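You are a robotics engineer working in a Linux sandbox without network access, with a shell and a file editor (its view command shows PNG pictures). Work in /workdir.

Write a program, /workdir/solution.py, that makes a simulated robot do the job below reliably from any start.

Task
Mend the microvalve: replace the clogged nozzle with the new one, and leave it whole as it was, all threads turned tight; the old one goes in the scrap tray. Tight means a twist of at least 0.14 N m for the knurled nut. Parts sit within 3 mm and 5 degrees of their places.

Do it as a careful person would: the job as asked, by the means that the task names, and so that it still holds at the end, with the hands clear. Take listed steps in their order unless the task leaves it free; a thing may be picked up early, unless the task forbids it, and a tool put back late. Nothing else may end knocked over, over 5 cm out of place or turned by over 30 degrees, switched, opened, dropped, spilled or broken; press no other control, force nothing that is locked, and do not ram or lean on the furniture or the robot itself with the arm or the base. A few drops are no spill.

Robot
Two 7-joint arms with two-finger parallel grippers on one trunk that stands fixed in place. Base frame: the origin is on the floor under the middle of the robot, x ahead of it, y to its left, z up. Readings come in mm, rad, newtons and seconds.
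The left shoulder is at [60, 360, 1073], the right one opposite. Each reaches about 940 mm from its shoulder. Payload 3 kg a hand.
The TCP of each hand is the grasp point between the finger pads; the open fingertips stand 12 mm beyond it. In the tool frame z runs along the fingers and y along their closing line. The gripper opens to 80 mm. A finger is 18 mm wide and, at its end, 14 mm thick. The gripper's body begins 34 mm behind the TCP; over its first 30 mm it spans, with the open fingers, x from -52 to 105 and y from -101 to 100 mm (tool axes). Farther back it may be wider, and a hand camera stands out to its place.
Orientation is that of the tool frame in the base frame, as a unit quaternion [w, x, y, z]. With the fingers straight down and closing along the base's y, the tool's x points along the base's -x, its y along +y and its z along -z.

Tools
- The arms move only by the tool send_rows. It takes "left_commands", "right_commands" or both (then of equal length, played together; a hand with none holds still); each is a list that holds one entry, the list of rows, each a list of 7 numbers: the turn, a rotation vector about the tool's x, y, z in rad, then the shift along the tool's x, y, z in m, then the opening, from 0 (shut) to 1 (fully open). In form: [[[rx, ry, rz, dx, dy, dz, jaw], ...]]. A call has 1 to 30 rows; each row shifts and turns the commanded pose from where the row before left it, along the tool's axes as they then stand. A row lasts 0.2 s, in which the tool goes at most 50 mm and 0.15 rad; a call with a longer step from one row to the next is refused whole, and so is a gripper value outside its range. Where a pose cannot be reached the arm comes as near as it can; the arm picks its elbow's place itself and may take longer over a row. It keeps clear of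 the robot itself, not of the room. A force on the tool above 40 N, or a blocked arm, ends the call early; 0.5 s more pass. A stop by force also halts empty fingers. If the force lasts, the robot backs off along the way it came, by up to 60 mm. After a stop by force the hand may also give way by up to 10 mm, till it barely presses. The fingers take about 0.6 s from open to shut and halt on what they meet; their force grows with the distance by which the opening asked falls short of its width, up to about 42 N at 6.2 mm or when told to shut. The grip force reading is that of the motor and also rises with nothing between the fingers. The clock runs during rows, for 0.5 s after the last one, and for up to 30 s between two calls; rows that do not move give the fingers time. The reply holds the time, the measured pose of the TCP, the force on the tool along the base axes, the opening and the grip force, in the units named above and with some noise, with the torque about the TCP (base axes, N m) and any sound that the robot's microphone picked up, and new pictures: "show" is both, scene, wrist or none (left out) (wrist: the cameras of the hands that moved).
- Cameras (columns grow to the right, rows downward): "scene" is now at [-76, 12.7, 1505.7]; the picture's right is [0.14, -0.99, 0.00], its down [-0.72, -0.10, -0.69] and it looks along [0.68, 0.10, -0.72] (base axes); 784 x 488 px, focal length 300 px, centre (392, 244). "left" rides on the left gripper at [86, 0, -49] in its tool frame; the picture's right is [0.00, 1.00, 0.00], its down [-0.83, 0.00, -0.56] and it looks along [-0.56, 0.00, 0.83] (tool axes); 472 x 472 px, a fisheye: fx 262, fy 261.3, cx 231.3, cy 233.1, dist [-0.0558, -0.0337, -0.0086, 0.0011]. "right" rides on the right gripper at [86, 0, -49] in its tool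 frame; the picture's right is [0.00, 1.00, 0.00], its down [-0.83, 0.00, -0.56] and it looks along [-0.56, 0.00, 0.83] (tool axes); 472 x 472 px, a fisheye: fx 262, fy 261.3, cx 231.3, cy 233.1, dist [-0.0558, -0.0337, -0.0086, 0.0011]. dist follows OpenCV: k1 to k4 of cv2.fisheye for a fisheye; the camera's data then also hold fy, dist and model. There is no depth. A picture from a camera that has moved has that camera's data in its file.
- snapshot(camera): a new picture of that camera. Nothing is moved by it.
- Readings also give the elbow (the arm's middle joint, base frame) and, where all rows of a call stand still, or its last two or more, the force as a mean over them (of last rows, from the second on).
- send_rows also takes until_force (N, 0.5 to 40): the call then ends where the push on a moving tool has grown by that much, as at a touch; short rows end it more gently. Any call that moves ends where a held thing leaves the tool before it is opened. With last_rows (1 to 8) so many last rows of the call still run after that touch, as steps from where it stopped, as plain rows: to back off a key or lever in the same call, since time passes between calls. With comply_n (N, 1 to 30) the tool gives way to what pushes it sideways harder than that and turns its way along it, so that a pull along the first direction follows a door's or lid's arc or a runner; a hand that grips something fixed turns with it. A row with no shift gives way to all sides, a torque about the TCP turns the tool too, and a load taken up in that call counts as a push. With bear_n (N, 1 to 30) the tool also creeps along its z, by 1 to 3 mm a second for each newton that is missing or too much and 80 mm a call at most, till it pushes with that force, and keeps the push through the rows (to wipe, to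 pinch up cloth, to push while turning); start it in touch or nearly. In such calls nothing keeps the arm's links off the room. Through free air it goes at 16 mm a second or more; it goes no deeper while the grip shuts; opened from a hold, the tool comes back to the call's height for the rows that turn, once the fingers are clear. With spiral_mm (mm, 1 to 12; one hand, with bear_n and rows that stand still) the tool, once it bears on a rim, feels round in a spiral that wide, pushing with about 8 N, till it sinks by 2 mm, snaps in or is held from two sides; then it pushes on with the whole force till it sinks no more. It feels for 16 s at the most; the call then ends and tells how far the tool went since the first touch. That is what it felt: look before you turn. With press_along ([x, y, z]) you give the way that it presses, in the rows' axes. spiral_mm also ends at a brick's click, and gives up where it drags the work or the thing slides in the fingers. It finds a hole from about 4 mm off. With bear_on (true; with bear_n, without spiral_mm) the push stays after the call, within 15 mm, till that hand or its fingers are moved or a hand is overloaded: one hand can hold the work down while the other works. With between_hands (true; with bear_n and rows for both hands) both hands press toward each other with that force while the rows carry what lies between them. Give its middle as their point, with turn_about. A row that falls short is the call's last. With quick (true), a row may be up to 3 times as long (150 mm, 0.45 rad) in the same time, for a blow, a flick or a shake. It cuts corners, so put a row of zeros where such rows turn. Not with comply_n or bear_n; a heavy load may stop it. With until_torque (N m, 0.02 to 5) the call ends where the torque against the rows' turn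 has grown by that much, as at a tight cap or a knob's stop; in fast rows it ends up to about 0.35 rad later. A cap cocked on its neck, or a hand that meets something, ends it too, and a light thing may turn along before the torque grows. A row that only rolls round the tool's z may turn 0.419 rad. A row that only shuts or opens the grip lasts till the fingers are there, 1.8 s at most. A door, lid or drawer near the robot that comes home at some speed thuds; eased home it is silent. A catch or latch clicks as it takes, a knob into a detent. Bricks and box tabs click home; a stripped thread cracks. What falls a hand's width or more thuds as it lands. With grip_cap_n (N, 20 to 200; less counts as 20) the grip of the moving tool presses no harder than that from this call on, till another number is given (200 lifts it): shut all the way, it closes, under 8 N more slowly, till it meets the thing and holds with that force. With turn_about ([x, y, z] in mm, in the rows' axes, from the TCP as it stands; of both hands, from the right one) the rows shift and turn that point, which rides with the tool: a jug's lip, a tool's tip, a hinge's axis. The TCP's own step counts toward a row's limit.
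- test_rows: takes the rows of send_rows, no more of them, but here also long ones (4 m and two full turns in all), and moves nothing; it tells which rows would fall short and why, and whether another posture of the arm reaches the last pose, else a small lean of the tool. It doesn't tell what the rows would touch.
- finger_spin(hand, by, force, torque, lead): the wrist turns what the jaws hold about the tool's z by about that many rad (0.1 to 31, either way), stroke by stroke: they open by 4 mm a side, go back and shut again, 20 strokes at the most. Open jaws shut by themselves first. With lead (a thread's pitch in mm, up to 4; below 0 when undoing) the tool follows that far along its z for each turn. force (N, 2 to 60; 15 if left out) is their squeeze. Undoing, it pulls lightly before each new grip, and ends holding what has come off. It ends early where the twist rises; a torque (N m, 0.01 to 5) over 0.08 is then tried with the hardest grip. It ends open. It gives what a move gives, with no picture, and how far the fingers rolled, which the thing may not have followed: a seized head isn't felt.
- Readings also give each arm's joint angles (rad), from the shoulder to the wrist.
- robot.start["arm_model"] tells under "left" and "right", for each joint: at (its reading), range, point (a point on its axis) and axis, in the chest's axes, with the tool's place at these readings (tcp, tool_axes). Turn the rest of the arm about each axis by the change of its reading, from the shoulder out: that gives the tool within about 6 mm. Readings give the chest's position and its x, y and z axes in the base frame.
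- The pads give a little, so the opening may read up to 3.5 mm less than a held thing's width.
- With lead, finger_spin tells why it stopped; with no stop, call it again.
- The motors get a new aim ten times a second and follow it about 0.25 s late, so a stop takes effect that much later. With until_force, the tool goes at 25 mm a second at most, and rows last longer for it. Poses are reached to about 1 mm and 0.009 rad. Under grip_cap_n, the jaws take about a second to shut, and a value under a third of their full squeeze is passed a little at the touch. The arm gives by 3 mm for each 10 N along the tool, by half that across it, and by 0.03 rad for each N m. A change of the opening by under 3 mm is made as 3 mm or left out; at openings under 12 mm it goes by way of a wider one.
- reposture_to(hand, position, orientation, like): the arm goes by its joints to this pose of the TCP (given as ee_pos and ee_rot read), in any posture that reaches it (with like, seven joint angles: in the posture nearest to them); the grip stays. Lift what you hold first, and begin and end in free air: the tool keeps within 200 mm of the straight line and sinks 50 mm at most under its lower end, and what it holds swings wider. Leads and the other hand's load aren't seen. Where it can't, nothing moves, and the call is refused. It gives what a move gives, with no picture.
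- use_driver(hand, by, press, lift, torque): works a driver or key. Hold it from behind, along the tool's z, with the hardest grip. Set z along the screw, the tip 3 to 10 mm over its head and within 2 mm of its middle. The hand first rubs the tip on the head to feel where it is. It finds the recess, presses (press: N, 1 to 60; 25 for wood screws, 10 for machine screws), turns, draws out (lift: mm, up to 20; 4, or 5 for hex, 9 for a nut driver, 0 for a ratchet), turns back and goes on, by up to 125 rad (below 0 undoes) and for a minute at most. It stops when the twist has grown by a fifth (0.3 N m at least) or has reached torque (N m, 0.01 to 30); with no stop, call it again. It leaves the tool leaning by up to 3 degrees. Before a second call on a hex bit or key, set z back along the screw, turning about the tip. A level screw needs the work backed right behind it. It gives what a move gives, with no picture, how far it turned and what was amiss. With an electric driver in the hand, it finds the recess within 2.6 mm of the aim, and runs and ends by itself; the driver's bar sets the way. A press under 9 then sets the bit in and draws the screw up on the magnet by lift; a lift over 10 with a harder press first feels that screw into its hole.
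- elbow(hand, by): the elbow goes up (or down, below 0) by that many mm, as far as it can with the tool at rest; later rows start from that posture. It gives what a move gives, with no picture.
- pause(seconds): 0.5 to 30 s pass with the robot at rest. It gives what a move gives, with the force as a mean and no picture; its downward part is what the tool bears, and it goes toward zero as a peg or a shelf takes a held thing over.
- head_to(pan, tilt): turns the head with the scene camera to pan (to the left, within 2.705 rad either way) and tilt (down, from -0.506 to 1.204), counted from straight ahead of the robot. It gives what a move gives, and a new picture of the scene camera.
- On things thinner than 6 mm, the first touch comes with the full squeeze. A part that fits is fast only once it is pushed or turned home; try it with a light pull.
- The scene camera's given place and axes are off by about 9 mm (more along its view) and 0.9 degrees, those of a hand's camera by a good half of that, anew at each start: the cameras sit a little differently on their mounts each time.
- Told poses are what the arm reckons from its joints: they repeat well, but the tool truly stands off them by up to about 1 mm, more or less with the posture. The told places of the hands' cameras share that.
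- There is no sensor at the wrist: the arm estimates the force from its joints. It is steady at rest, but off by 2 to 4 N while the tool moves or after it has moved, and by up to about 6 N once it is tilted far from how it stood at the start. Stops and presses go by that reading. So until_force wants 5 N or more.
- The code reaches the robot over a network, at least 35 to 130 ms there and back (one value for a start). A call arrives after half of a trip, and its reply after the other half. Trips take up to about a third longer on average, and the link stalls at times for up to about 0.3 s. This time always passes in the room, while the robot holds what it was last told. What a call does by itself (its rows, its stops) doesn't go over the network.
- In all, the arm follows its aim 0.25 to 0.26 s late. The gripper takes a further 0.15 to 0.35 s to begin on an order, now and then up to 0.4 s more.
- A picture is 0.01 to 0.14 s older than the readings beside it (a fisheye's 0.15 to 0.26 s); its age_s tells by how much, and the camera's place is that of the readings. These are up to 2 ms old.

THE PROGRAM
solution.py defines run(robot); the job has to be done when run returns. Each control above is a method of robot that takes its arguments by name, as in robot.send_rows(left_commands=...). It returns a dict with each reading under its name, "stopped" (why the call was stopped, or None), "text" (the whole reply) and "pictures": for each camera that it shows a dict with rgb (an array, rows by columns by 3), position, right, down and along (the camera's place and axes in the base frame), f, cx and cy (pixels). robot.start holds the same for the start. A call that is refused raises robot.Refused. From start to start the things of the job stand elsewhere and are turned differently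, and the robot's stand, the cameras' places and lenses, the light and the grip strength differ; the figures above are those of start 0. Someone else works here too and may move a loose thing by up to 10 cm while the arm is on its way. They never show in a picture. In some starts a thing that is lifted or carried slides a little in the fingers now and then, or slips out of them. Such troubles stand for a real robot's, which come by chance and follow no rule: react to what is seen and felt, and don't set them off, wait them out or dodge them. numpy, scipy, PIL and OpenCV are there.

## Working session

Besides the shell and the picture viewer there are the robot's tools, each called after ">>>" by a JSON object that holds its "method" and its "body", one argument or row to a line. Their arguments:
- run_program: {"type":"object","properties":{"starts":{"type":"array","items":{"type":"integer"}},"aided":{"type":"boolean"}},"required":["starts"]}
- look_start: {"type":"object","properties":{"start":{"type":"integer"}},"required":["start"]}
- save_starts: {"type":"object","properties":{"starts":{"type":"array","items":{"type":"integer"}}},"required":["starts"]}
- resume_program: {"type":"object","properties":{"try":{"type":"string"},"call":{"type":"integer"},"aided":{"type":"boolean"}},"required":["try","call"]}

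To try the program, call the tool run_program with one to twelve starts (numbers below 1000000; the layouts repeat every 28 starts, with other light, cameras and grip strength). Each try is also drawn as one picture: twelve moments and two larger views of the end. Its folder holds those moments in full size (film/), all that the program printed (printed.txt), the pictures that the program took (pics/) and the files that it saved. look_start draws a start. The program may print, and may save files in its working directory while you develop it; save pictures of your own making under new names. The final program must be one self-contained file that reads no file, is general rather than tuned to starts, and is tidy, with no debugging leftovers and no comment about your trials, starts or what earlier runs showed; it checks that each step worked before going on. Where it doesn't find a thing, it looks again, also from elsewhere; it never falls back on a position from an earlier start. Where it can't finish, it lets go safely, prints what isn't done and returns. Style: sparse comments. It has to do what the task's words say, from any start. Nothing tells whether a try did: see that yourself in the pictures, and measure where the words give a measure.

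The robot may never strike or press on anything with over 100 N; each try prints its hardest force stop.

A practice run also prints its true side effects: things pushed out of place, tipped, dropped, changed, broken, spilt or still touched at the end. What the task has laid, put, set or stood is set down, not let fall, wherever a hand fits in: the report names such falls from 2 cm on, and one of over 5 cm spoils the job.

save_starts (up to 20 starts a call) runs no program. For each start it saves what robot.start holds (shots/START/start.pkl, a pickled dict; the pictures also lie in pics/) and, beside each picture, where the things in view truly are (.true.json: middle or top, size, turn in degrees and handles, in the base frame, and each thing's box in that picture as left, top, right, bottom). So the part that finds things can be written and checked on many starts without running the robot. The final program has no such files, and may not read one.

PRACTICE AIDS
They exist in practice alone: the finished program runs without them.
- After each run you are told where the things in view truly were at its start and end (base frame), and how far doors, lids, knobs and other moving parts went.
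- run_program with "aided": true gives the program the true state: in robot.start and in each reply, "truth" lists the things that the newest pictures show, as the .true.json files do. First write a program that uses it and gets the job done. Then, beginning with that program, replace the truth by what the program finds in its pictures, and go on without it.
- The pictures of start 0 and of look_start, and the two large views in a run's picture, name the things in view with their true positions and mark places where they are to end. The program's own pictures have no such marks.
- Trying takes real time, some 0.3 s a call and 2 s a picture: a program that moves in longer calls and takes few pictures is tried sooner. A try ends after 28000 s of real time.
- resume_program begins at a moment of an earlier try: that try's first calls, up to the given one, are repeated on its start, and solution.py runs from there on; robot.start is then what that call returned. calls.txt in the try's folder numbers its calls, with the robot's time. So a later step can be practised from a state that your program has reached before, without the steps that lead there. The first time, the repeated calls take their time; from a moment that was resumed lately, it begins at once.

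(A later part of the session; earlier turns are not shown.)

```bash
cd /workdir; cat src/10_geometry.py src/20_vision.py src/30_things.py
```

```text
"""Replaces the clogged nozzle of the microvalve. Lengths are in mm, angles in degrees."""
import itertools
from collections import namedtuple
from contextlib import suppress
from functools import cached_property

import cv2
import numpy as np
from scipy.ndimage import map_coordinates
from scipy.optimize import least_squares
from scipy.spatial.transform import Rotation

X, Y, Z = np.eye(3)
FINGERS_DOWN = np.diag([-1.0, 1.0, -1.0])


class Trouble(Exception):
    """A step that cannot be finished."""


# ---------------------------------------------------------------- geometry

def unit(v):
    return v / (np.linalg.norm(v, axis=-1, keepdims=True) + 1e-12)


def wrap(angle, period=360):
    return (angle + period / 2) % period - period / 2


def bearing(v):
    return np.degrees(np.arctan2(v[..., 1], v[..., 0]))


def angle_between(a, b):
    return np.degrees(np.arccos(np.clip(np.sum(unit(a) * unit(b), -1), -1, 1)))


def turn(rotvec):
    return Rotation.from_rotvec(rotvec, degrees=True).as_matrix()


def swing(a, b):
    """The least rotation that takes direction a to direction b."""
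    axis = np.cross(a, b)
    if np.linalg.norm(axis) < 1e-9:
        axis = np.cross(a, X if abs(a[0]) < 0.5 else Y)
    return turn(unit(axis) * angle_between(a, b))


def pose(p=(0, 0, 0), R=np.eye(3)):
    T = np.eye(4)
    T[:3, :3], T[:3, 3] = R, p
    return T


def shifted(T, by):
    T = np.array(T)
    T[..., :3, 3] += by
    return T


def nudged(T, x):
    """T shifted by x[:3] and turned about its own origin by x[3:]."""
    return pose(T[:3, 3] + x[:3], turn(x[3:6]) @ T[:3, :3])


def apply(T, points):
    return np.asarray(points, float) @ T[:3, :3].T + T[:3, 3]


inv = np.linalg.inv


def hand_axes(heading, pitch=0.0):
    """Tool axes with the camera facing heading and the fingers leaning that way by pitch."""
    return turn(Z * heading) @ turn(-Y * pitch) @ FINGERS_DOWN


class Boxes:
    """Oriented boxes, each a pose and three half sizes."""

    def __init__(self, poses, halves):
        self.T, self.half = np.reshape(poses, (-1, 4, 4)), np.reshape(halves, (-1, 3))

    @staticmethod
    def spanning(*spans):
        spans = np.array(spans, float).reshape(-1, 3, 2)
        return Boxes([pose(c) for c in spans.mean(2)], np.abs(np.diff(spans, axis=2)) / 2)

    def at(self, T):
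        return Boxes(T @ self.T, self.half)

    def __add__(self, other):
        return Boxes(np.concatenate([self.T, other.T]), np.concatenate([self.half, other.half]))

    def corners(self):
        signs = np.array(list(itertools.product((-1, 1), repeat=3)))
        return np.vstack([apply(T, signs * half) for T, half in zip(self.T, self.half)])

    def distance(self, points):
        local = np.einsum('nmi,mij->nmj', np.reshape(points, (-1, 1, 3)) - self.T[:, :3, 3], self.T[:, :3, :3])
        return np.linalg.norm(np.maximum(np.abs(local) - self.half, 0), axis=2).min(1, initial=1e3)

    def hit(self, origin, rays, grow=0.0):
        """Distance along each ray to the first box."""
        depth = np.full(len(rays), np.inf)
        for T, half in zip(self.T, self.half + grow):
            start, step = (origin - T[:3, 3]) @ T[:3, :3], rays @ T[:3, :3] + 1e-12
            a, b = (-half - start) / step, (half - start) / step
            near, far = np.minimum(a, b).max(1), np.maximum(a, b).min(1)
            depth = np.where((near < far) & (far > 0), np.minimum(depth, near), depth)
        return depth

    def clearance(self, poses, others, enough=30.0):
        """Least gap (by separating axes) to the others, with these boxes carried to each of the poses."""
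        poses = np.reshape(poses, (-1, 4, 4))
        mine = poses[:, None] @ self.T
        offset = mine[:, :, None, :3, 3] - others.T[:, :3, 3]
        outside = np.abs(np.einsum('nabi,bij->nabj', offset, others.T[:, :3, :3], optimize=True)) - others.half
        n, a, b = np.nonzero(outside.max(3) - np.linalg.norm(self.half, axis=1)[:, None] < enough)
        axes, ha, hb = mine[n, a, :3, :3], self.half[a], others.half[b]
        R = axes.transpose(0, 2, 1) @ others.T[b, :3, :3]
        t, size = np.einsum('ki,kij->kj', offset[n, a, b], axes), np.abs(R)
        gap = np.maximum((np.abs(t) - ha - np.einsum('kij,kj->ki', size, hb)).max(1),
                         (outside[n, a, b] - np.einsum('kij,ki->kj', size, ha)).max(1))
        for i, j in itertools.product(range(3), repeat=2):
            i1, i2, j1, j2 = (i + 1) % 3, (i + 2) % 3, (j + 1) % 3, (j + 2) % 3
            apart = (np.abs(t[:, i2] * R[:, i1, j] - t[:, i1] * R[:, i2, j])
                     - ha[:, i1] * size[:, i2, j] - ha[:, i2] * size[:, i1, j]
                     - hb[:, j1] * size[:, i, j2] - hb[:, j2] * size[:, i, j1])
            length = np.hypot(R[:, i1, j], R[:, i2, j])
            gap = np.where(length > 0.02, np.maximum(gap, apart / (length + 1e-9)), gap)
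        least = np.full(len(poses), float(enough))
        np.minimum.at(least, n, gap)
        return least


NOTHING = Boxes([], [])


def ring(radius, z, sides=16, phase=0.0):
    a = np.radians(phase + np.arange(sides) * 360 / sides)
    return np.column_stack([radius * np.cos(a), radius * np.sin(a), np.full(sides, float(z))])


def lattice(xs, ys, zs):
    return np.array(list(itertools.product(xs, ys, zs)), float)


def square(reach, step):
    steps = np.arange(-reach, reach + step / 2, step)
    return lattice(steps, steps, [0])


def rounded(half_x, half_y, radius, z):
    corner = ring(radius, z, 12, 15)
    return corner + np.sign(corner) * [half_x - radius, half_y - radius, 0]


# ---------------------------------------------------------------- pictures

class View:
    """A picture, white-balanced on the bench, with its camera's geometry."""

    def __init__(self, picture, arm=None, fingers=NOTHING):
        self.lens, self.arm, self.fingers = picture, arm, fingers
        self.told = pose(picture['position'], np.column_stack([picture[k] for k in ('right', 'down', 'along')]))
        rgb = picture['rgb'].astype(np.float32)
        level = rgb.mean(2)
        pale = (np.ptp(rgb, axis=2) < 0.35 * level) & (level >= np.median(level[level > 12]))
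        self.rgb = rgb / np.median(rgb[pale], axis=0)
        r, g, b = cv2.GaussianBlur(self.rgb, (0, 0), 0.7).transpose(2, 0, 1)
        self.red, self.yellow, self.level = (r - g) / (r + g + 0.1), (g - b) / (g + b + 0.1), (r + g + b) / 3

    @property
    def T(self):
        return self.told @ self.arm.mount if self.arm else self.told

    @property
    def eye(self):
        return self.T[:3, 3]

    @cached_property
    def edges(self):
        """The edges' doubled direction as two components, and their strength from 0 to 1."""
        dy, dx = np.gradient(np.log(self.level + 0.1))
        power = dx ** 2 + dy ** 2
        noise = (0.005 + 1.6 * np.median(power) ** 0.5) ** 2
        return np.array([dx ** 2 - dy ** 2, 2 * dx * dy, power]) / (power + noise)

    def bend(self, theta):
        return theta * np.polyval([*self.lens['dist'][::-1], 1], theta ** 2)

    def project(self, points):
        lens, P = self.lens, apply(inv(self.T), points)
        r = np.hypot(P[..., 0], P[..., 1]) + 1e-9
        theta = np.minimum(np.arctan2(r, P[..., 2]), 1.15)
        scale = (self.bend(theta) if 'dist' in lens else np.tan(theta)) / r
        return P[..., :2] * scale[..., None] * [lens['f'], lens.get('fy', lens['f'])] + [lens['cx'], lens['cy']]

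    def own_rays(self, pixels):
        lens = self.lens
        xy = (np.asarray(pixels, float) - [lens['cx'], lens['cy']]) / [lens['f'], lens.get('fy', lens['f'])]
        r = np.linalg.norm(xy, axis=-1, keepdims=True) + 1e-9
        table = np.linspace(0, 1.15, 400)
        theta = np.interp(r, self.bend(table), table) if 'dist' in lens else np.arctan(r)
        return np.concatenate([xy / r * np.sin(theta), np.cos(theta)], axis=-1)

    def rays(self, pixels):
        return self.own_rays(pixels) @ self.T[:3, :3].T

    def on_level(self, pixels, z):
        rays = self.rays(pixels)
        return self.eye + rays * (z - self.eye[2]) / np.minimum(rays[..., 2:], -1e-3)

    def inside(self, pixels):
        pixels = np.asarray(pixels)
        h, w = self.level.shape
        within = np.all((pixels > 3) & (pixels < [w - 4, h - 4]), axis=-1)
        if 'dist' in self.lens:
            within &= np.linalg.norm(pixels - [self.lens['cx'], self.lens['cy']], axis=-1) < 0.9 * self.lens['f']
        return within

    def sample(self, image, pixels):
        return map_coordinates(image, np.moveaxis(pixels[..., ::-1], -1, 0), order=1, mode='nearest')

    def blobs(self, mask, least=12):
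        """Pixel lists of the connected patches of a mask."""
        count, labels, stats, _ = cv2.connectedComponentsWithStats(mask.astype(np.uint8))
        return [np.argwhere(labels == i)[:, ::-1] for i in range(1, count) if stats[i, cv2.CC_STAT_AREA] >= least]

    def outline(self, blob, tint):
        """Sub-pixel points on a blob's rim, where the tint falls off sharply; a strong tint saturates."""
        mask = np.zeros(self.level.shape, np.uint8)
        mask[blob[:, 1], blob[:, 0]] = 1
        rim = max(cv2.findContours(mask, cv2.RETR_EXTERNAL, cv2.CHAIN_APPROX_NONE)[0], key=len)[:, 0].astype(float)
        along = unit(np.roll(rim, -3, 0) - np.roll(rim, 3, 0))
        keep = slice(None, None, max(1, len(rim) // 120))
        rim, out = rim[keep], np.column_stack([-along[:, 1], along[:, 0]])[keep]
        steps = np.arange(-3.5, 3.6, 0.5)
        profile = self.sample(np.tanh(self.rgb @ np.float32(tint)), rim[:, None] + out[:, None] * steps[:, None])
        fall = profile[:, :-2] - profile[:, 2:]
        weight = np.maximum(fall - 0.5 * fall.max(1, keepdims=True), 0) + 1e-9
        rim = rim + out * (weight @ steps[1:-1] / weight.sum(1))[:, None]
        return rim[self.inside(rim) & (fall.max(1) > max(0, 0.4 * np.percentile(fall.max(1), 70)))]


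def off_silhouette(pieces, T, camera, rays):
    """Signed distance of camera rays from the silhouette of convex pieces at pose T, in mm at the thing."""
    local = inv(camera) @ T
    reach = np.linalg.norm(local[:3, 3])
    ahead = local[:3, 3] / reach
    side = unit(np.array([ahead[2], 0, -ahead[0]]))
    frame = np.column_stack([side, np.cross(ahead, side), ahead])
    seen = rays @ frame
    seen = reach * seen[:, :2] / np.maximum(seen[:, 2:], 0.05)
    off = np.full(len(rays), np.inf)
    for piece in pieces:
        corners = apply(local, piece) @ frame
        corners = reach * corners[:, :2] / np.maximum(corners[:, 2:], 1)
        hull = corners[cv2.convexHull(corners.astype(np.float32), returnPoints=False)[:, 0]]
        normal = unit((np.roll(hull, -1, 0) - hull)[:, ::-1] * [1, -1])
        off = np.minimum(off, (seen @ normal.T - np.sum(hull * normal, 1)).max(1))
    return off


def softened(residual):
    return np.sign(residual) * np.sqrt(np.log1p(residual ** 2))


def fit_pose(pieces, guess, rims, freedom, scales=(4.0, 0.8)):
    """Best pose for rims [(view, pixels)] and the share of rim points on its silhouette.

    Each row of freedom is one likely nudge of the guess."""
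    freedom = np.array(freedom, float)
    rays = [(view.T, view.own_rays(pixels)) for view, pixels in rims]
    grain = [0.4 + 0.7 * np.linalg.norm(guess[:3, 3] - view.eye) / view.lens['f'] for view, _ in rims]

    def misses(x):
        T = nudged(guess, x @ freedom)
        return [off_silhouette(pieces, T, *seen) / g for seen, g in zip(rays, grain)]

    def residual(x, scale):
        return np.concatenate([x] + [softened(m / scale) * min(1, 5 / np.sqrt(len(m))) for m in misses(x)])

    x = np.zeros(len(freedom))
    for scale in scales:
        x = least_squares(residual, x, args=(scale,), method='lm', xtol=1e-4, ftol=1e-4, max_nfev=150).x
    return nudged(guess, x @ freedom), float(np.mean([np.mean(1 / (1 + m ** 4)) for m in misses(x)]))


def sliding(shift, spin):
    return [[shift, 0, 0, 0, 0, 0], [0, shift, 0, 0, 0, 0], [0, 0, 0, 0, 0, spin]]


def crossing(a, rays_a, b, rays_b):
    """Where rays from eyes a and b pass closest, and by how much they miss."""
    normal = np.cross(rays_a, rays_b)
    normal = normal / (np.sum(normal ** 2, -1, keepdims=True) + 1e-9)
    p = a + rays_a * np.sum(np.cross(b - a, rays_b) * normal, -1, keepdims=True)
    q = b + rays_b * np.sum(np.cross(b - a, rays_a) * normal, -1, keepdims=True)
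    return (p + q) / 2, np.linalg.norm(p - q, axis=-1)


def printed_points(a, b):
    """Places of the features that two views share."""
    sift = cv2.SIFT_create(contrastThreshold=0.02)
    (keys_a, marks_a), (keys_b, marks_b) = (
        sift.detectAndCompute(np.clip(v.level * 170, 0, 255).astype(np.uint8), None) for v in (a, b))
    if min(len(keys_a), len(keys_b)) < 2:
        return np.zeros((0, 3))
    pairs = [(keys_a[m.queryIdx].pt, keys_b[m.trainIdx].pt)
             for m, second in cv2.BFMatcher().knnMatch(marks_a, marks_b, k=2) if m.distance < 0.8 * second.distance]
    pairs = np.reshape(pairs, (-1, 2, 2)) - 0.25
    rays_a, rays_b = a.rays(pairs[:, 0]), b.rays(pairs[:, 1])
    points, miss = crossing(a.eye, rays_a, b.eye, rays_b)
    return points[(miss < 3) & (angle_between(rays_a, rays_b) > 8)]


def edge_match(view, points, ways, shifts):
    """For each shift, how well the picture's edges run through the points in those directions."""
    pixels, middle = view.project(points), points.mean(0)
    dx, dy = unit(view.project(points + ways) - pixels).T
    places = pixels + (view.project(middle + shifts) - view.project(middle))[:, None]
    cosine, sine = (view.sample(image, places) for image in view.edges[:2])
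    return (cosine * (dy ** 2 - dx ** 2) - sine * 2 * dx * dy).mean(1)


# ---------------------------------------------------------------- the things

# Bench frame: origin on the bench under the valve, x along the valve, y toward its back.
USUAL_BENCH_HEIGHT = 720.0
BENCH_AREA = ((-320, 340), (-225, 260))
SUPPORTS = Boxes.spanning((-600, 600, -500, 600, -40, 0), (-70, 70, -45, 45, 0, 8),
                          (-255, -105, -118, 62, 0, 6), (115, 225, 15, 65, 0, 6))
BRASS_FITTING = Boxes.spanning((-60, -47, -4.5, 4.5, 34, 45))
VALVE = BRASS_FITTING + Boxes.spanning(
    (-47, 47, -18, 18, 8, 58), (47, 58, -6, 6, 31, 44), (-38, 38, -33, 30, 8, 21), (-42, 42, -13, 13, 58, 66),
    (-36, -24, -6, 6, 66, 76), (24, 36, -6, 6, 66, 76), (-33, -27, -3, 3, 76, 97), (27, 33, -3, 3, 76, 97),
    (-2, 2, -2, 2, 66, 73))
PEGS = Boxes.spanning((-202, -194, -48, -8, 6, 14), (-166, -158, -48, -8, 6, 14), (-222, -218, -86, -81, 6, 14),
                      (-142, -138, -86, -81, 6, 14), (145, 150, 38, 42, 6, 13), (190, 195, 38, 42, 6, 13))
STUD_OFFSET, THREAD_PITCH, THREAD_LENGTH = 30.0, 1.0, 6.0
FULL_OPENING, FINGERTIP = 80.0, 12.0


class Grip:
    """Jaws across one of the axes (None: any across z), with the pads on the points and off the avoided ones."""

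    def __init__(self, axes, width, points, slack, avoid=np.zeros((0, 3)), spread=2.0):
        self.axes, self.width, self.points, self.slack = axes, width, points, slack
        self.avoid, self.spread = avoid, spread


class Shape:
    """A kind of thing about its middle.

    A rest is the side that is up, the lean from which it settles there, and the regrips needed to stand it up.
    It is fitted with the first grip, the fingertips a rise above its underside, from an entry above its seat.
    """

    def __init__(self, pieces, colour=None, tint=None, area=None, grips=(), rests=((Z, 0, 0),), boxes=None,
                 certain=0.55, rise=0.0, flats=0, symmetry=360, entry=0.0):
        self.pieces, self.colour, self.tint, self.area, self.certain = pieces, colour, tint, area, certain
        self.grips, self.rests, self.flats, self.symmetry, self.entry = grips, rests, flats, symmetry, entry
        self.corners = np.vstack(pieces)
        self.top, self.radius = self.corners[:, 2].max(), np.linalg.norm(self.corners, axis=1).max()
        self.boxes = boxes or Boxes.spanning(*[np.column_stack([p.min(0), p.max(0)]) for p in pieces])
        self.hold = pose(Z * (rise + FINGERTIP - self.below(np.eye(3))), FINGERS_DOWN @ turn(Z * flats))

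    def below(self, R):
        """How far the thing reaches under its middle when turned by R."""
        return -(self.corners @ R[2]).min()


def shank(low, high):
    return lattice([0], [0], np.arange(low, high + 0.1, 2))


def lying(steps):
    return [(up, 17, steps) for up in ring(1, 0, 12)]


def nozzle_shape(colour, tint, steps):
    hexagon = np.vstack([ring(9.8, z, 6, 30) for z in (-14.5, -4.5)])
    neck = np.vstack([ring(5.75, -4.5), ring(5.75, 6.5), ring(1, 14.5)])
    grips = [Grip(None, 17, shank(-13.5, -5.5), 35, spread=4.5),
             Grip(None, 11.5, shank(-3, 5), 20, avoid=np.vstack([ring(9.8, z) for z in (-14.5, -9.5, -4.5)])),
             Grip([Z], 29, np.zeros((3, 3)), 10)]
    tip_down = [(unit(up), 0, steps) for up in ring(1, -0.23, 12)]
    return Shape([hexagon, neck], colour, tint, (60, 750), grips, [(Z, 22, 0), *lying(steps), *tip_down],
                 rise=2.5, flats=30, symmetry=60, entry=7)


NEW_NOZZLE = nozzle_shape(lambda v: (v.yellow > 0.15) & (v.red > 0.04) & (v.red < 0.33), (2, 0, -2), 1)
OLD_NOZZLE = nozzle_shape(lambda v: (v.yellow > 0.1) & (v.red > v.yellow / 3) & (v.red < 0.36) & (v.level < 0.27),
                          (-0.1, -0.1, 0), 0)
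HOOD = Shape([np.vstack([rounded(45, 17, 4.5, -23), rounded(45, 17, 4.5, 22.4), rounded(44.5, 16.5, 4.5, 23.5),
                         rounded(43.4, 15.4, 4.5, 24)])],
             lambda v: (v.yellow < -0.13) & (v.red < -0.08), (-0.1, 0, 0.1), (900, 9000),
             [Grip([Y], 34, lattice(range(-36, 37, 8), [0], range(-18, 19, 6)), 20),
              Grip([Z], 47.5, np.vstack([lattice((-43, 43), range(-12, 13, 4), [0]),
                                         lattice(range(-40, 41, 5), (-16, 16), [0])]), 14)],
             [(Z, 15, 0), (X, 11, 1), (Y, 20, 2), (-X, 11, 1), (-Y, 20, 2), (-Z, 15, 2)], rise=22, entry=41)
PLATE = Shape([np.vstack([rounded(39.5, 12, 1, z) for z in (-4.5, 4.5)])],
              lambda v: v.red > 0.3, (3, -3, 0), (400, 2800),
              [Grip([Y], 24, lattice(range(-36, 37, 4), [0], (-2, 0, 2)), 25),
               Grip([Z], 9, lattice(range(-36, 37, 6), range(-9, 10, 6), [0]), 25)],
              [(Z, 25, 0), (X, 4, 1), (Y, 10, 2), (-X, 4, 1), (-Y, 10, 2), (-Z, 25, 0)], rise=2, entry=21)
NUT = Shape([np.vstack([ring(10.25, -3), ring(10.25, 7)]), np.vstack([ring(6, -7), ring(6, -3)])],
            grips=[Grip(None, 20.5, shank(-2, 6), 25), Grip([Z], 14, ring(3, 0, 6), 60, spread=11)],
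            rests=[(Z, 20, 0), *lying(1), (-Z, 20, 2)], certain=0.33, rise=3.5, symmetry=15, entry=12)
TRAY = Shape([np.vstack([rounded(55, 45, 5, 11), rounded(54, 44, 5, -9), rounded(52, 42, 5, -11)])],
             lambda v: (v.yellow > 0.3) & (v.red < 0.2), (0.1, 0.1, -0.2), (4000, 20000),
             boxes=Boxes.spanning((-55, 55, -45, 45, -11, -7), (-55, -52, -45, 45, -7, 11), (52, 55, -45, 45, -7, 11),
                                  (-55, 55, -45, -42, -7, 11), (-55, 55, 42, 45, -7, 11)))


def nut_edges(T, eye):
    """The points of a nut's edges that show from the eye, and the edges' directions."""
    eye = apply(inv(T), eye)
    side = unit(np.cross(Z, eye))
    circles = np.vstack([ring(r, z, int(3 * r)) for r, z in ((9.9, 6.8), (10, -2.9), (5.9, -6.9), (3.4, 7), (3.4, -7))])
    lines = np.vstack([shank(low, high) + s * r * side
                       for r, low, high in ((10.1, -2, 6), (6, -6, -4)) for s in (-1, 1)])
    if abs(T[2, 2]) < 0.9:
        knurl = np.vstack([ring(10.1, z, 18) for z in (-0.5, 2, 4.5)])
        lines = np.vstack([lines, knurl[angle_between(knurl * [1, 1, 0], eye - knurl) < 81]])
    points, ways = np.vstack([circles, lines]), np.vstack([unit(np.cross(Z, circles)), np.tile(Z, (len(lines), 1))])
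    x, y, z = (points + unit(eye - points) * np.arange(1.5, 22, 0.7)[:, None, None]).T
    hidden = ((np.hypot(x, y) < 9.7) & (np.abs(z - 2) < 4.7)) | ((np.hypot(x, y) < 5.6) & (np.abs(z + 4) < 2.8))
    return apply(T, points[~hidden.any(1)]), ways[~hidden.any(1)] @ T[:3, :3].T


def bore_shade(views, T):
    """How bright a nut's bore is against the face around it, in the views that look into it."""
    shades = []
    for view in views:
        facing = unit(apply(inv(T), view.eye))[2]
        if abs(facing) > 0.3:
            circles = (apply(T, ring(r, 7 * np.sign(facing))) for r in (1.5, 4.8))
            bore, face = (view.sample(view.level, view.project(circle)) for circle in circles)
            shades.append(np.median(bore) / (np.median(face) + 0.01))
    return min(np.mean(shades or 1), 1)


def fit_nut(views, guesses, shifts):
    """The match and the pose of the best of the guesses, each tried at all the shifts."""
    fits = []
    for T in guesses:
        match = np.mean([edge_match(view, *nut_edges(T, view.eye), shifts) for view in views], 0)
        fits.append((match.max(), shifted(T, shifts[match.argmax()])))
    return max(fits, key=lambda f: f[0])


class Part:
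    """T is where it was last known to be; seat is its place on the valve, in the bench frame."""

    def __init__(self, name, shape, seat=None, fitted=True):
        self.name, self.shape, self.T = name, shape, None
        self.lost, self.tumbled, self.regrips = False, False, []
        self.seat = None if seat is None else pose(seat)
        self.fitted = fitted and seat is not None

    @property
    def boxes(self):
        return NOTHING if self.T is None else self.shape.boxes.at(self.T)

    @property
    def middle(self):
        return self.T[:3, 3]
```

```bash
cd /workdir; cat src/40_arm.py src/50_cell.py
```

```text
# ---------------------------------------------------------------- arms

WRIST_BACK, WRIST_ASIDE, STRETCH, TRUNK = 207.0, 88.0, 716.0, 280.0
WRIST, FOREARM = 90.0, 150.0  # the room they want about the wrist's middle
ROLL_RANGE, SLACK = (-209.0, 119.0), 5.0
REST_JOINTS = [-0.28, -0.87, 0.0, 2.68, 0.0, 1.33, -0.28]  # rad
HARDEST_GRIP = 200.0
CAMERA = np.array([86.0, 0.0, -49.0])


def fingers(gap):
    spans = []
    for s in (-1, 1):
        g = s * gap / 2
        spans += [(-9, 9, g, g + s * 14, -8, 12), (-10.5, 10.5, g, g + s * 21, -21, -8),
                  (-10.5, 10.5, g, g + s * 27, -34, -21)]
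    return Boxes.spanning(*spans)


PALM = Boxes.spanning((-22, 22, -101, 101, -50, -34), (-32, 32, -101, 101, -112, -50), (-52, -30, -19, 19, -82, -44),
                      (72, 84, -16, 16, -82, -55), (84, 106, -16, 16, -82, -48), (28, 80, -6, 6, -97, -65),
                      (-45, 45, -92, 45, -155, -107), (-48, 48, -48, 48, -260, -155))
HAND_CORNERS = (PALM + fingers(20)).corners()


def reach_under(T):
    """How far the hand reaches under its TCP."""
    return -(T[..., 2, :3] @ HAND_CORNERS.T).min(-1)


class Arm:
    def __init__(self, robot, side):
        self.robot, self.side, self.sign = robot, side, 1 if side == 'left' else -1
        chest = pose(robot.start['chest position'], np.transpose(robot.start['chest axes']))
        self.shoulder = apply(chest, robot.start['arm_model'][side]['point'][0])
        self.mount, self.calibrated = np.eye(4), False
        self.load = self.hold = self.grip = None
        self.sounds, self.stopped_at = '', []
        self.read(robot.start)
        self.aim, self.opening = self.T, FULL_OPENING

    def read(self, reply):
        w, x, y, z = reply[self.side + '_ee_rot']
        self.T = pose(reply[self.side + '_ee_pos'], Rotation.from_quat([x, y, z, w]).as_matrix())
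        self.gap = reply[self.side + '_finger_gap']
        self.force = np.array(reply[self.side + '_force'])
        self.twist = np.abs(np.degrees(reply[self.side + '_joint angles'])[[2, 4]]).max()
        self.reply, self.sounds = reply, self.sounds + str(reply.get('heard') or '')

    def wrist_middle(self, T):
        z = T[..., :3, 2]
        back = T[..., :3, 3] - WRIST_BACK * z
        return back + WRIST_ASIDE * unit(np.cross(np.cross(z, self.shoulder - back), z))

    def stretch(self, T):
        return np.linalg.norm(self.wrist_middle(T) - self.shoulder, axis=-1)

    def stretch_to(self, points):
        """The stretch with the fingers pointing down at those points."""
        return self.stretch(shifted(np.tile(pose(R=FINGERS_DOWN), (*np.shape(points)[:-1], 1, 1)), points))

    def roll(self, T):
        """The last joint's angle at tool poses T."""
        x, y = np.moveaxis(np.einsum('...i,...ij->...j', self.wrist_middle(T) - T[..., :3, 3], T[..., :3, :2]), -1, 0)
        middle = np.mean(ROLL_RANGE)
        return middle + wrap(self.sign * np.degrees(np.arctan2(y, x)) - middle)

    def leeway(self, T):
        """Least of the spare stretch, the spare roll and the wrist's room before the trunk."""
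        roll, ahead = self.roll(T), T[..., 0, 3] - WRIST_BACK * T[..., 0, 2]
        spare_roll = np.minimum(roll - ROLL_RANGE[0], ROLL_RANGE[1] - roll) - 6
        return np.min([STRETCH - self.stretch(T), spare_roll, (ahead - TRUNK) / 3], 0)

    def lean_and_heading(self, T):
        lean = swing(-Z, T[:3, 2])
        heading = bearing(-(lean.T @ T[:3, 0]))
        near = bearing(T[:3, 3] - self.shoulder) + self.sign * self.roll(T)
        return Rotation.from_matrix(lean).as_rotvec(degrees=True), near + wrap(heading - near)

    def line(self, a, b, step=35.0):
        """Poses from a to b, turning the way round that the last joint allows."""
        (lean_a, head_a), (lean_b, head_b) = self.lean_and_heading(a), self.lean_and_heading(b)
        shift, lean, head = b[:3, 3] - a[:3, 3], lean_b - lean_a, head_b - head_a
        n = int(max(np.linalg.norm(shift) / step, np.hypot(np.linalg.norm(lean), head) / 7.5)) + 1
        return [pose(a[:3, 3] + t * shift, turn(lean_a + t * lean) @ turn(Z * (head_a + t * head)) @ FINGERS_DOWN)
                for t in np.arange(1, n + 1) / n]

    def path(self, stops):
        poses = []
        for before, stop in zip([self.aim, *stops], stops):
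            sinking = angle_between((stop - before)[:3, 3], -Z) < 20
            poses += self.line(before, stop, 20 if sinking else 35)
        return poses

    def rows(self, poses, openings):
        rows = []
        for before, after, opening in zip([self.aim, *poses], poses, openings):
            step = inv(before) @ after
            row = [*Rotation.from_matrix(step[:3, :3]).as_rotvec(), *step[:3, 3] / 1000, opening / FULL_OPENING]
            rows.append([float(v) for v in row])
        return {self.side + '_commands': [rows]}

    def reaches(self, stops):
        poses = self.path(stops)
        poses = poses[::-1 - len(poses) // 30][::-1]
        return 'every row is in reach' in self.robot.test_rows(**self.rows(poses, [self.opening] * len(poses)))['text']

    def play(self, poses, openings=None, **options):
        """Runs through the poses, one a row. False if the call was stopped or fell short."""
        openings = [self.opening] * len(poses) if openings is None else openings
        for i in range(0, len(poses), 30):
            self.read(self.robot.send_rows(**self.rows(poses[i:i + 30], openings[i:i + 30]), **options))
            self.aim, self.opening = poses[i:i + 30][-1], openings[i:i + 30][-1]
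            cut_short = self.reply['stopped'] or 'out of reach' in self.reply['text']
            if cut_short or 'bear_n' in options:
                self.aim = self.T
            if cut_short:
                return False
        return True

    def go(self, *stops, exact=False):
        """Moves through free air and comes to rest; with exact, corrects what is left of the error."""
        poses = self.path(stops)
        for _ in range(3 if exact else 1):
            if not self.play(poses + [stops[-1]] * 3):
                return False
            error = self.T[:3, 3] - self.aim[:3, 3]
            if np.linalg.norm(error) > 6:
                self.aim = self.T
                return False
            skew = Rotation.from_matrix(self.T[:3, :3] @ self.aim[:3, :3].T).as_rotvec(degrees=True)
            self.aim = nudged(self.aim, np.concatenate([0.7 * error, 0.4 * skew]))
            poses = self.line(self.aim, stops[-1])
            if np.linalg.norm(error) < 0.5:
                break
        return True

    def untwist(self, rest):
        """Goes to the rest pose by the joints, with upper arm and forearm rolled back to their middle."""
        x, y, z, w = Rotation.from_matrix(rest[:3, :3]).as_quat().tolist()
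        with suppress(self.robot.Refused):
            self.read(self.robot.reposture_to(hand=self.side, position=rest[:3, 3].tolist(),
                                              orientation=[w, x, y, z], like=REST_JOINTS))
            self.aim = self.T

    def feel(self, goal, force=6.0, step=3.0):
        """Creeps toward the goal. True if something stopped the hand."""
        return not self.play(self.line(self.aim, goal, step), until_force=force)

    def jaws(self, opening):
        self.play([self.aim] * 2, [min(opening, FULL_OPENING)] * 2, grip_cap_n=HARDEST_GRIP)

    def grasp(self, grip):
        self.jaws(0.0)
        return self.holds(grip)

    def holds(self, grip):
        return grip.width - 4.0 < self.gap < grip.width + grip.spread

    def body(self):
        boxes = PALM + fingers(max(self.gap, self.opening))
        return boxes + self.load.shape.boxes.at(self.hold) if self.load else boxes

    def view(self):
        picture = self.robot.snapshot(camera=self.side)['pictures'][self.side]
        return View(picture, self, fingers(self.gap).at(self.T))


# ---------------------------------------------------------------- the work cell

HOVER, OVERHEAD = 40.0, 300.0
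PARKING = lattice(range(-270, 281, 20), range(-190, 71, 20), [0])


class Cell:
    """What is known of the bench, and moving the hands about it."""

    def __init__(self, robot):
        self.robot = robot
        self.arms = [Arm(robot, 'left'), Arm(robot, 'right')]
        self.main = self.active = self.bench = None
        self.leaflet = NOTHING
        self.hood = Part('hood', HOOD, (0, 0, 82))
        self.nuts = [Part('nut', NUT, (s * STUD_OFFSET, 0, 92)) for s in (-1, 1)]
        self.plate = Part('heater plate', PLATE, (0, 0, 80.5))
        self.old = Part('clogged nozzle', OLD_NOZZLE, (0, 0, 80.5))
        self.new = Part('new nozzle', NEW_NOZZLE, (0, 0, 80.5), fitted=False)
        self.tray = Part('scrap tray', TRAY)
        self.parts = [self.hood, *self.nuts, self.plate, self.old, self.new, self.tray]

    @property
    def level(self):
        return self.bench[2, 3]

    def held(self, part):
        return any(arm.load is part for arm in self.arms)

    def uprights(self, without=None):
        boxes = (VALVE + PEGS).at(self.bench) + self.leaflet
        for part in self.parts:
            if part is not without and not self.held(part):
                boxes += part.boxes
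        return boxes

    def obstacles(self, without=None):
        return self.uprights(without) + SUPPORTS.at(self.bench)

    def room(self, spots, without=None):
        """How far the bench is bare around the spots."""
        return (self.uprights(without) + Boxes(SUPPORTS.T[1:], SUPPORTS.half[1:]).at(self.bench)).distance(spots)

    def floor_under(self, point):
        floors = SUPPORTS.at(self.bench) + self.tray.boxes
        return self.level + 200 - floors.hit(np.array([*point[:2], self.level + 200]), -Z[None])[0]

    def crowding(self, arm, poses):
        """The cost of the forearm coming near the leaflet, and the wrist near anything big, at those tool poses."""
        wrist, big = arm.wrist_middle(poses), (SUPPORTS + VALVE).at(self.bench)
        big += NOTHING if self.held(self.hood) else self.hood.boxes
        return np.maximum(0, FOREARM - self.leaflet.distance(wrist)) + 4 * np.maximum(0, WRIST - big.distance(wrist))

    def on_bench(self, point):
        return all(low < c < high for c, (low, high) in zip(apply(inv(self.bench), point), BENCH_AREA))

    def rest_pose(self, arm):
        return pose(arm.shoulder + [280, arm.sign * 80, 50], hand_axes(0))

    def climb(self, arm, height):
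        """Works the hand up to that height step by step, shifting and leaning it where it cannot rise straight."""
        ways = [0 * Z, *ring(1, 0, 4, bearing(arm.shoulder - arm.T[:3, 3]))]
        for _ in range(int((height - arm.T[2, 3]) // 30) + 1):
            steps = [nudged(arm.aim, [*30 * (way + Z), *12 * lean]) for lean in ways for way in ways]
            now, *gaps = arm.body().clearance([arm.aim, *steps], self.obstacles(), 14)
            step = next((T for T, gap in zip(steps, gaps) if gap >= now and arm.reaches([T])), None)
            if step is None:
                return
            arm.go(step)

    def withdraw(self, arm):
        goal = self.rest_pose(arm)
        if self.bench is None:
            arm.go(shifted(arm.aim, Z * max(0, goal[2, 3] - arm.aim[2, 3])), goal)
        elif np.linalg.norm(arm.T[:3, 3] - goal[:3, 3]) > 20 and not self.travel(arm, goal):
            self.climb(arm, goal[2, 3] - 120)
        if arm.twist > 8 and arm.T[2, 3] > goal[2, 3] - 200:
            arm.untwist(goal)

    def route(self, arm, start, goal, margin):
        """The lowest up, across and down way that keeps the margin."""
        body, obstacles = arm.body(), self.obstacles()
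        lowest = max(start[2, 3], goal[2, 3])
        for z in np.arange(lowest, max(lowest + 1, self.level + 380), 15):
            up, over = shifted(start, Z * (z - start[2, 3])), shifted(goal, Z * (z - goal[2, 3]))
            across = np.array(arm.line(up, over, 12))
            upright = np.array(arm.line(start, up, 12) + arm.line(over, goal, 12))
            at_ends = body.clearance([start, goal], obstacles).min()
            if (min(arm.leeway(across).min(), arm.leeway(upright).min()) > min(0, arm.leeway(start)) - SLACK
                    and body.clearance(across, obstacles).min() >= margin
                    and body.clearance(upright, obstacles).min() >= min(margin, at_ends) - 2):
                return [up, over, goal]
        return None

    def way(self, arm, goal, *beyond):
        """Stops to the goal that keep clear and that the arm can follow, also to the poses beyond."""
        near = unit((arm.shoulder - self.bench[:3, 3]) * [1, 1, 0])
        via = pose(self.bench[:3, 3] + 70 * near + Z * 230, hand_axes(bearing(-near)))
        for margin, goals in ((14, [goal]), (6, [goal]), (6, [via, goal])):
            legs = [self.route(arm, a, b, margin) for a, b in zip([arm.aim, *goals], goals)]
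            if all(legs) and arm.reaches(sum(legs, []) + list(beyond)):
                return sum(legs, [])
        return None

    def travel(self, arm, goal):
        """False if the hand lost its load or was stopped on the way."""
        stops = self.way(arm, goal) or self.route(arm, arm.aim, goal, 2)
        if not stops:
            raise Trouble('there is no clear way for the hand')
        return arm.go(*stops)

    def look(self, arm, point, ranges=(130, 170, 220, 290), earlier=(), without=None, face=None):
        """A picture of the point, at an angle to the earlier views or onto a face; None if the hand finds no place."""
        options = []
        for heading, pitch, aside, distance in itertools.product(range(0, 360, 15), (-15, 0, 15, 30), (12, 34), ranges):
            R = hand_axes(heading, pitch)
            sight = R @ turn(-Y * aside) @ Z
            cost = (distance - ranges[0]) / 5 + abs(pitch) / 1.5 + abs(aside + pitch - 34) / 4
            cost += sum(max(0, 48 - angle_between(sight, point - view.eye)) * 1.5 for view in earlier)
            if face is not None:
                cost += 3 * max(0, angle_between(-sight, face) - 45)
            options.append((cost, pose(point - distance * sight - R @ CAMERA, R)))
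        costs, poses = map(np.array, zip(*options))
        costs += np.abs(arm.roll(poses) - arm.roll(arm.aim)) / 15 + self.crowding(arm, poses)
        fine = arm.leeway(poses) > 4
        costs, poses = costs[fine], poses[fine]
        costs[arm.body().clearance(poses, self.obstacles()) < 14] = np.inf
        screens, marks = self.uprights(without), point + np.vstack([ring(12, -6, 4), [0, 0, 10]])
        for i in np.argsort(costs)[:300]:
            eye = apply(poses[i], CAMERA)
            costs[i] += 20 * np.sum(screens.hit(eye, unit(marks - eye)) < np.linalg.norm(marks - eye, axis=1) - 8)
        for i in np.argsort(costs)[:10]:
            stops = np.isfinite(costs[i]) and self.way(arm, poses[i])
            if stops and arm.go(*stops):
                return arm.view()
        return None
```

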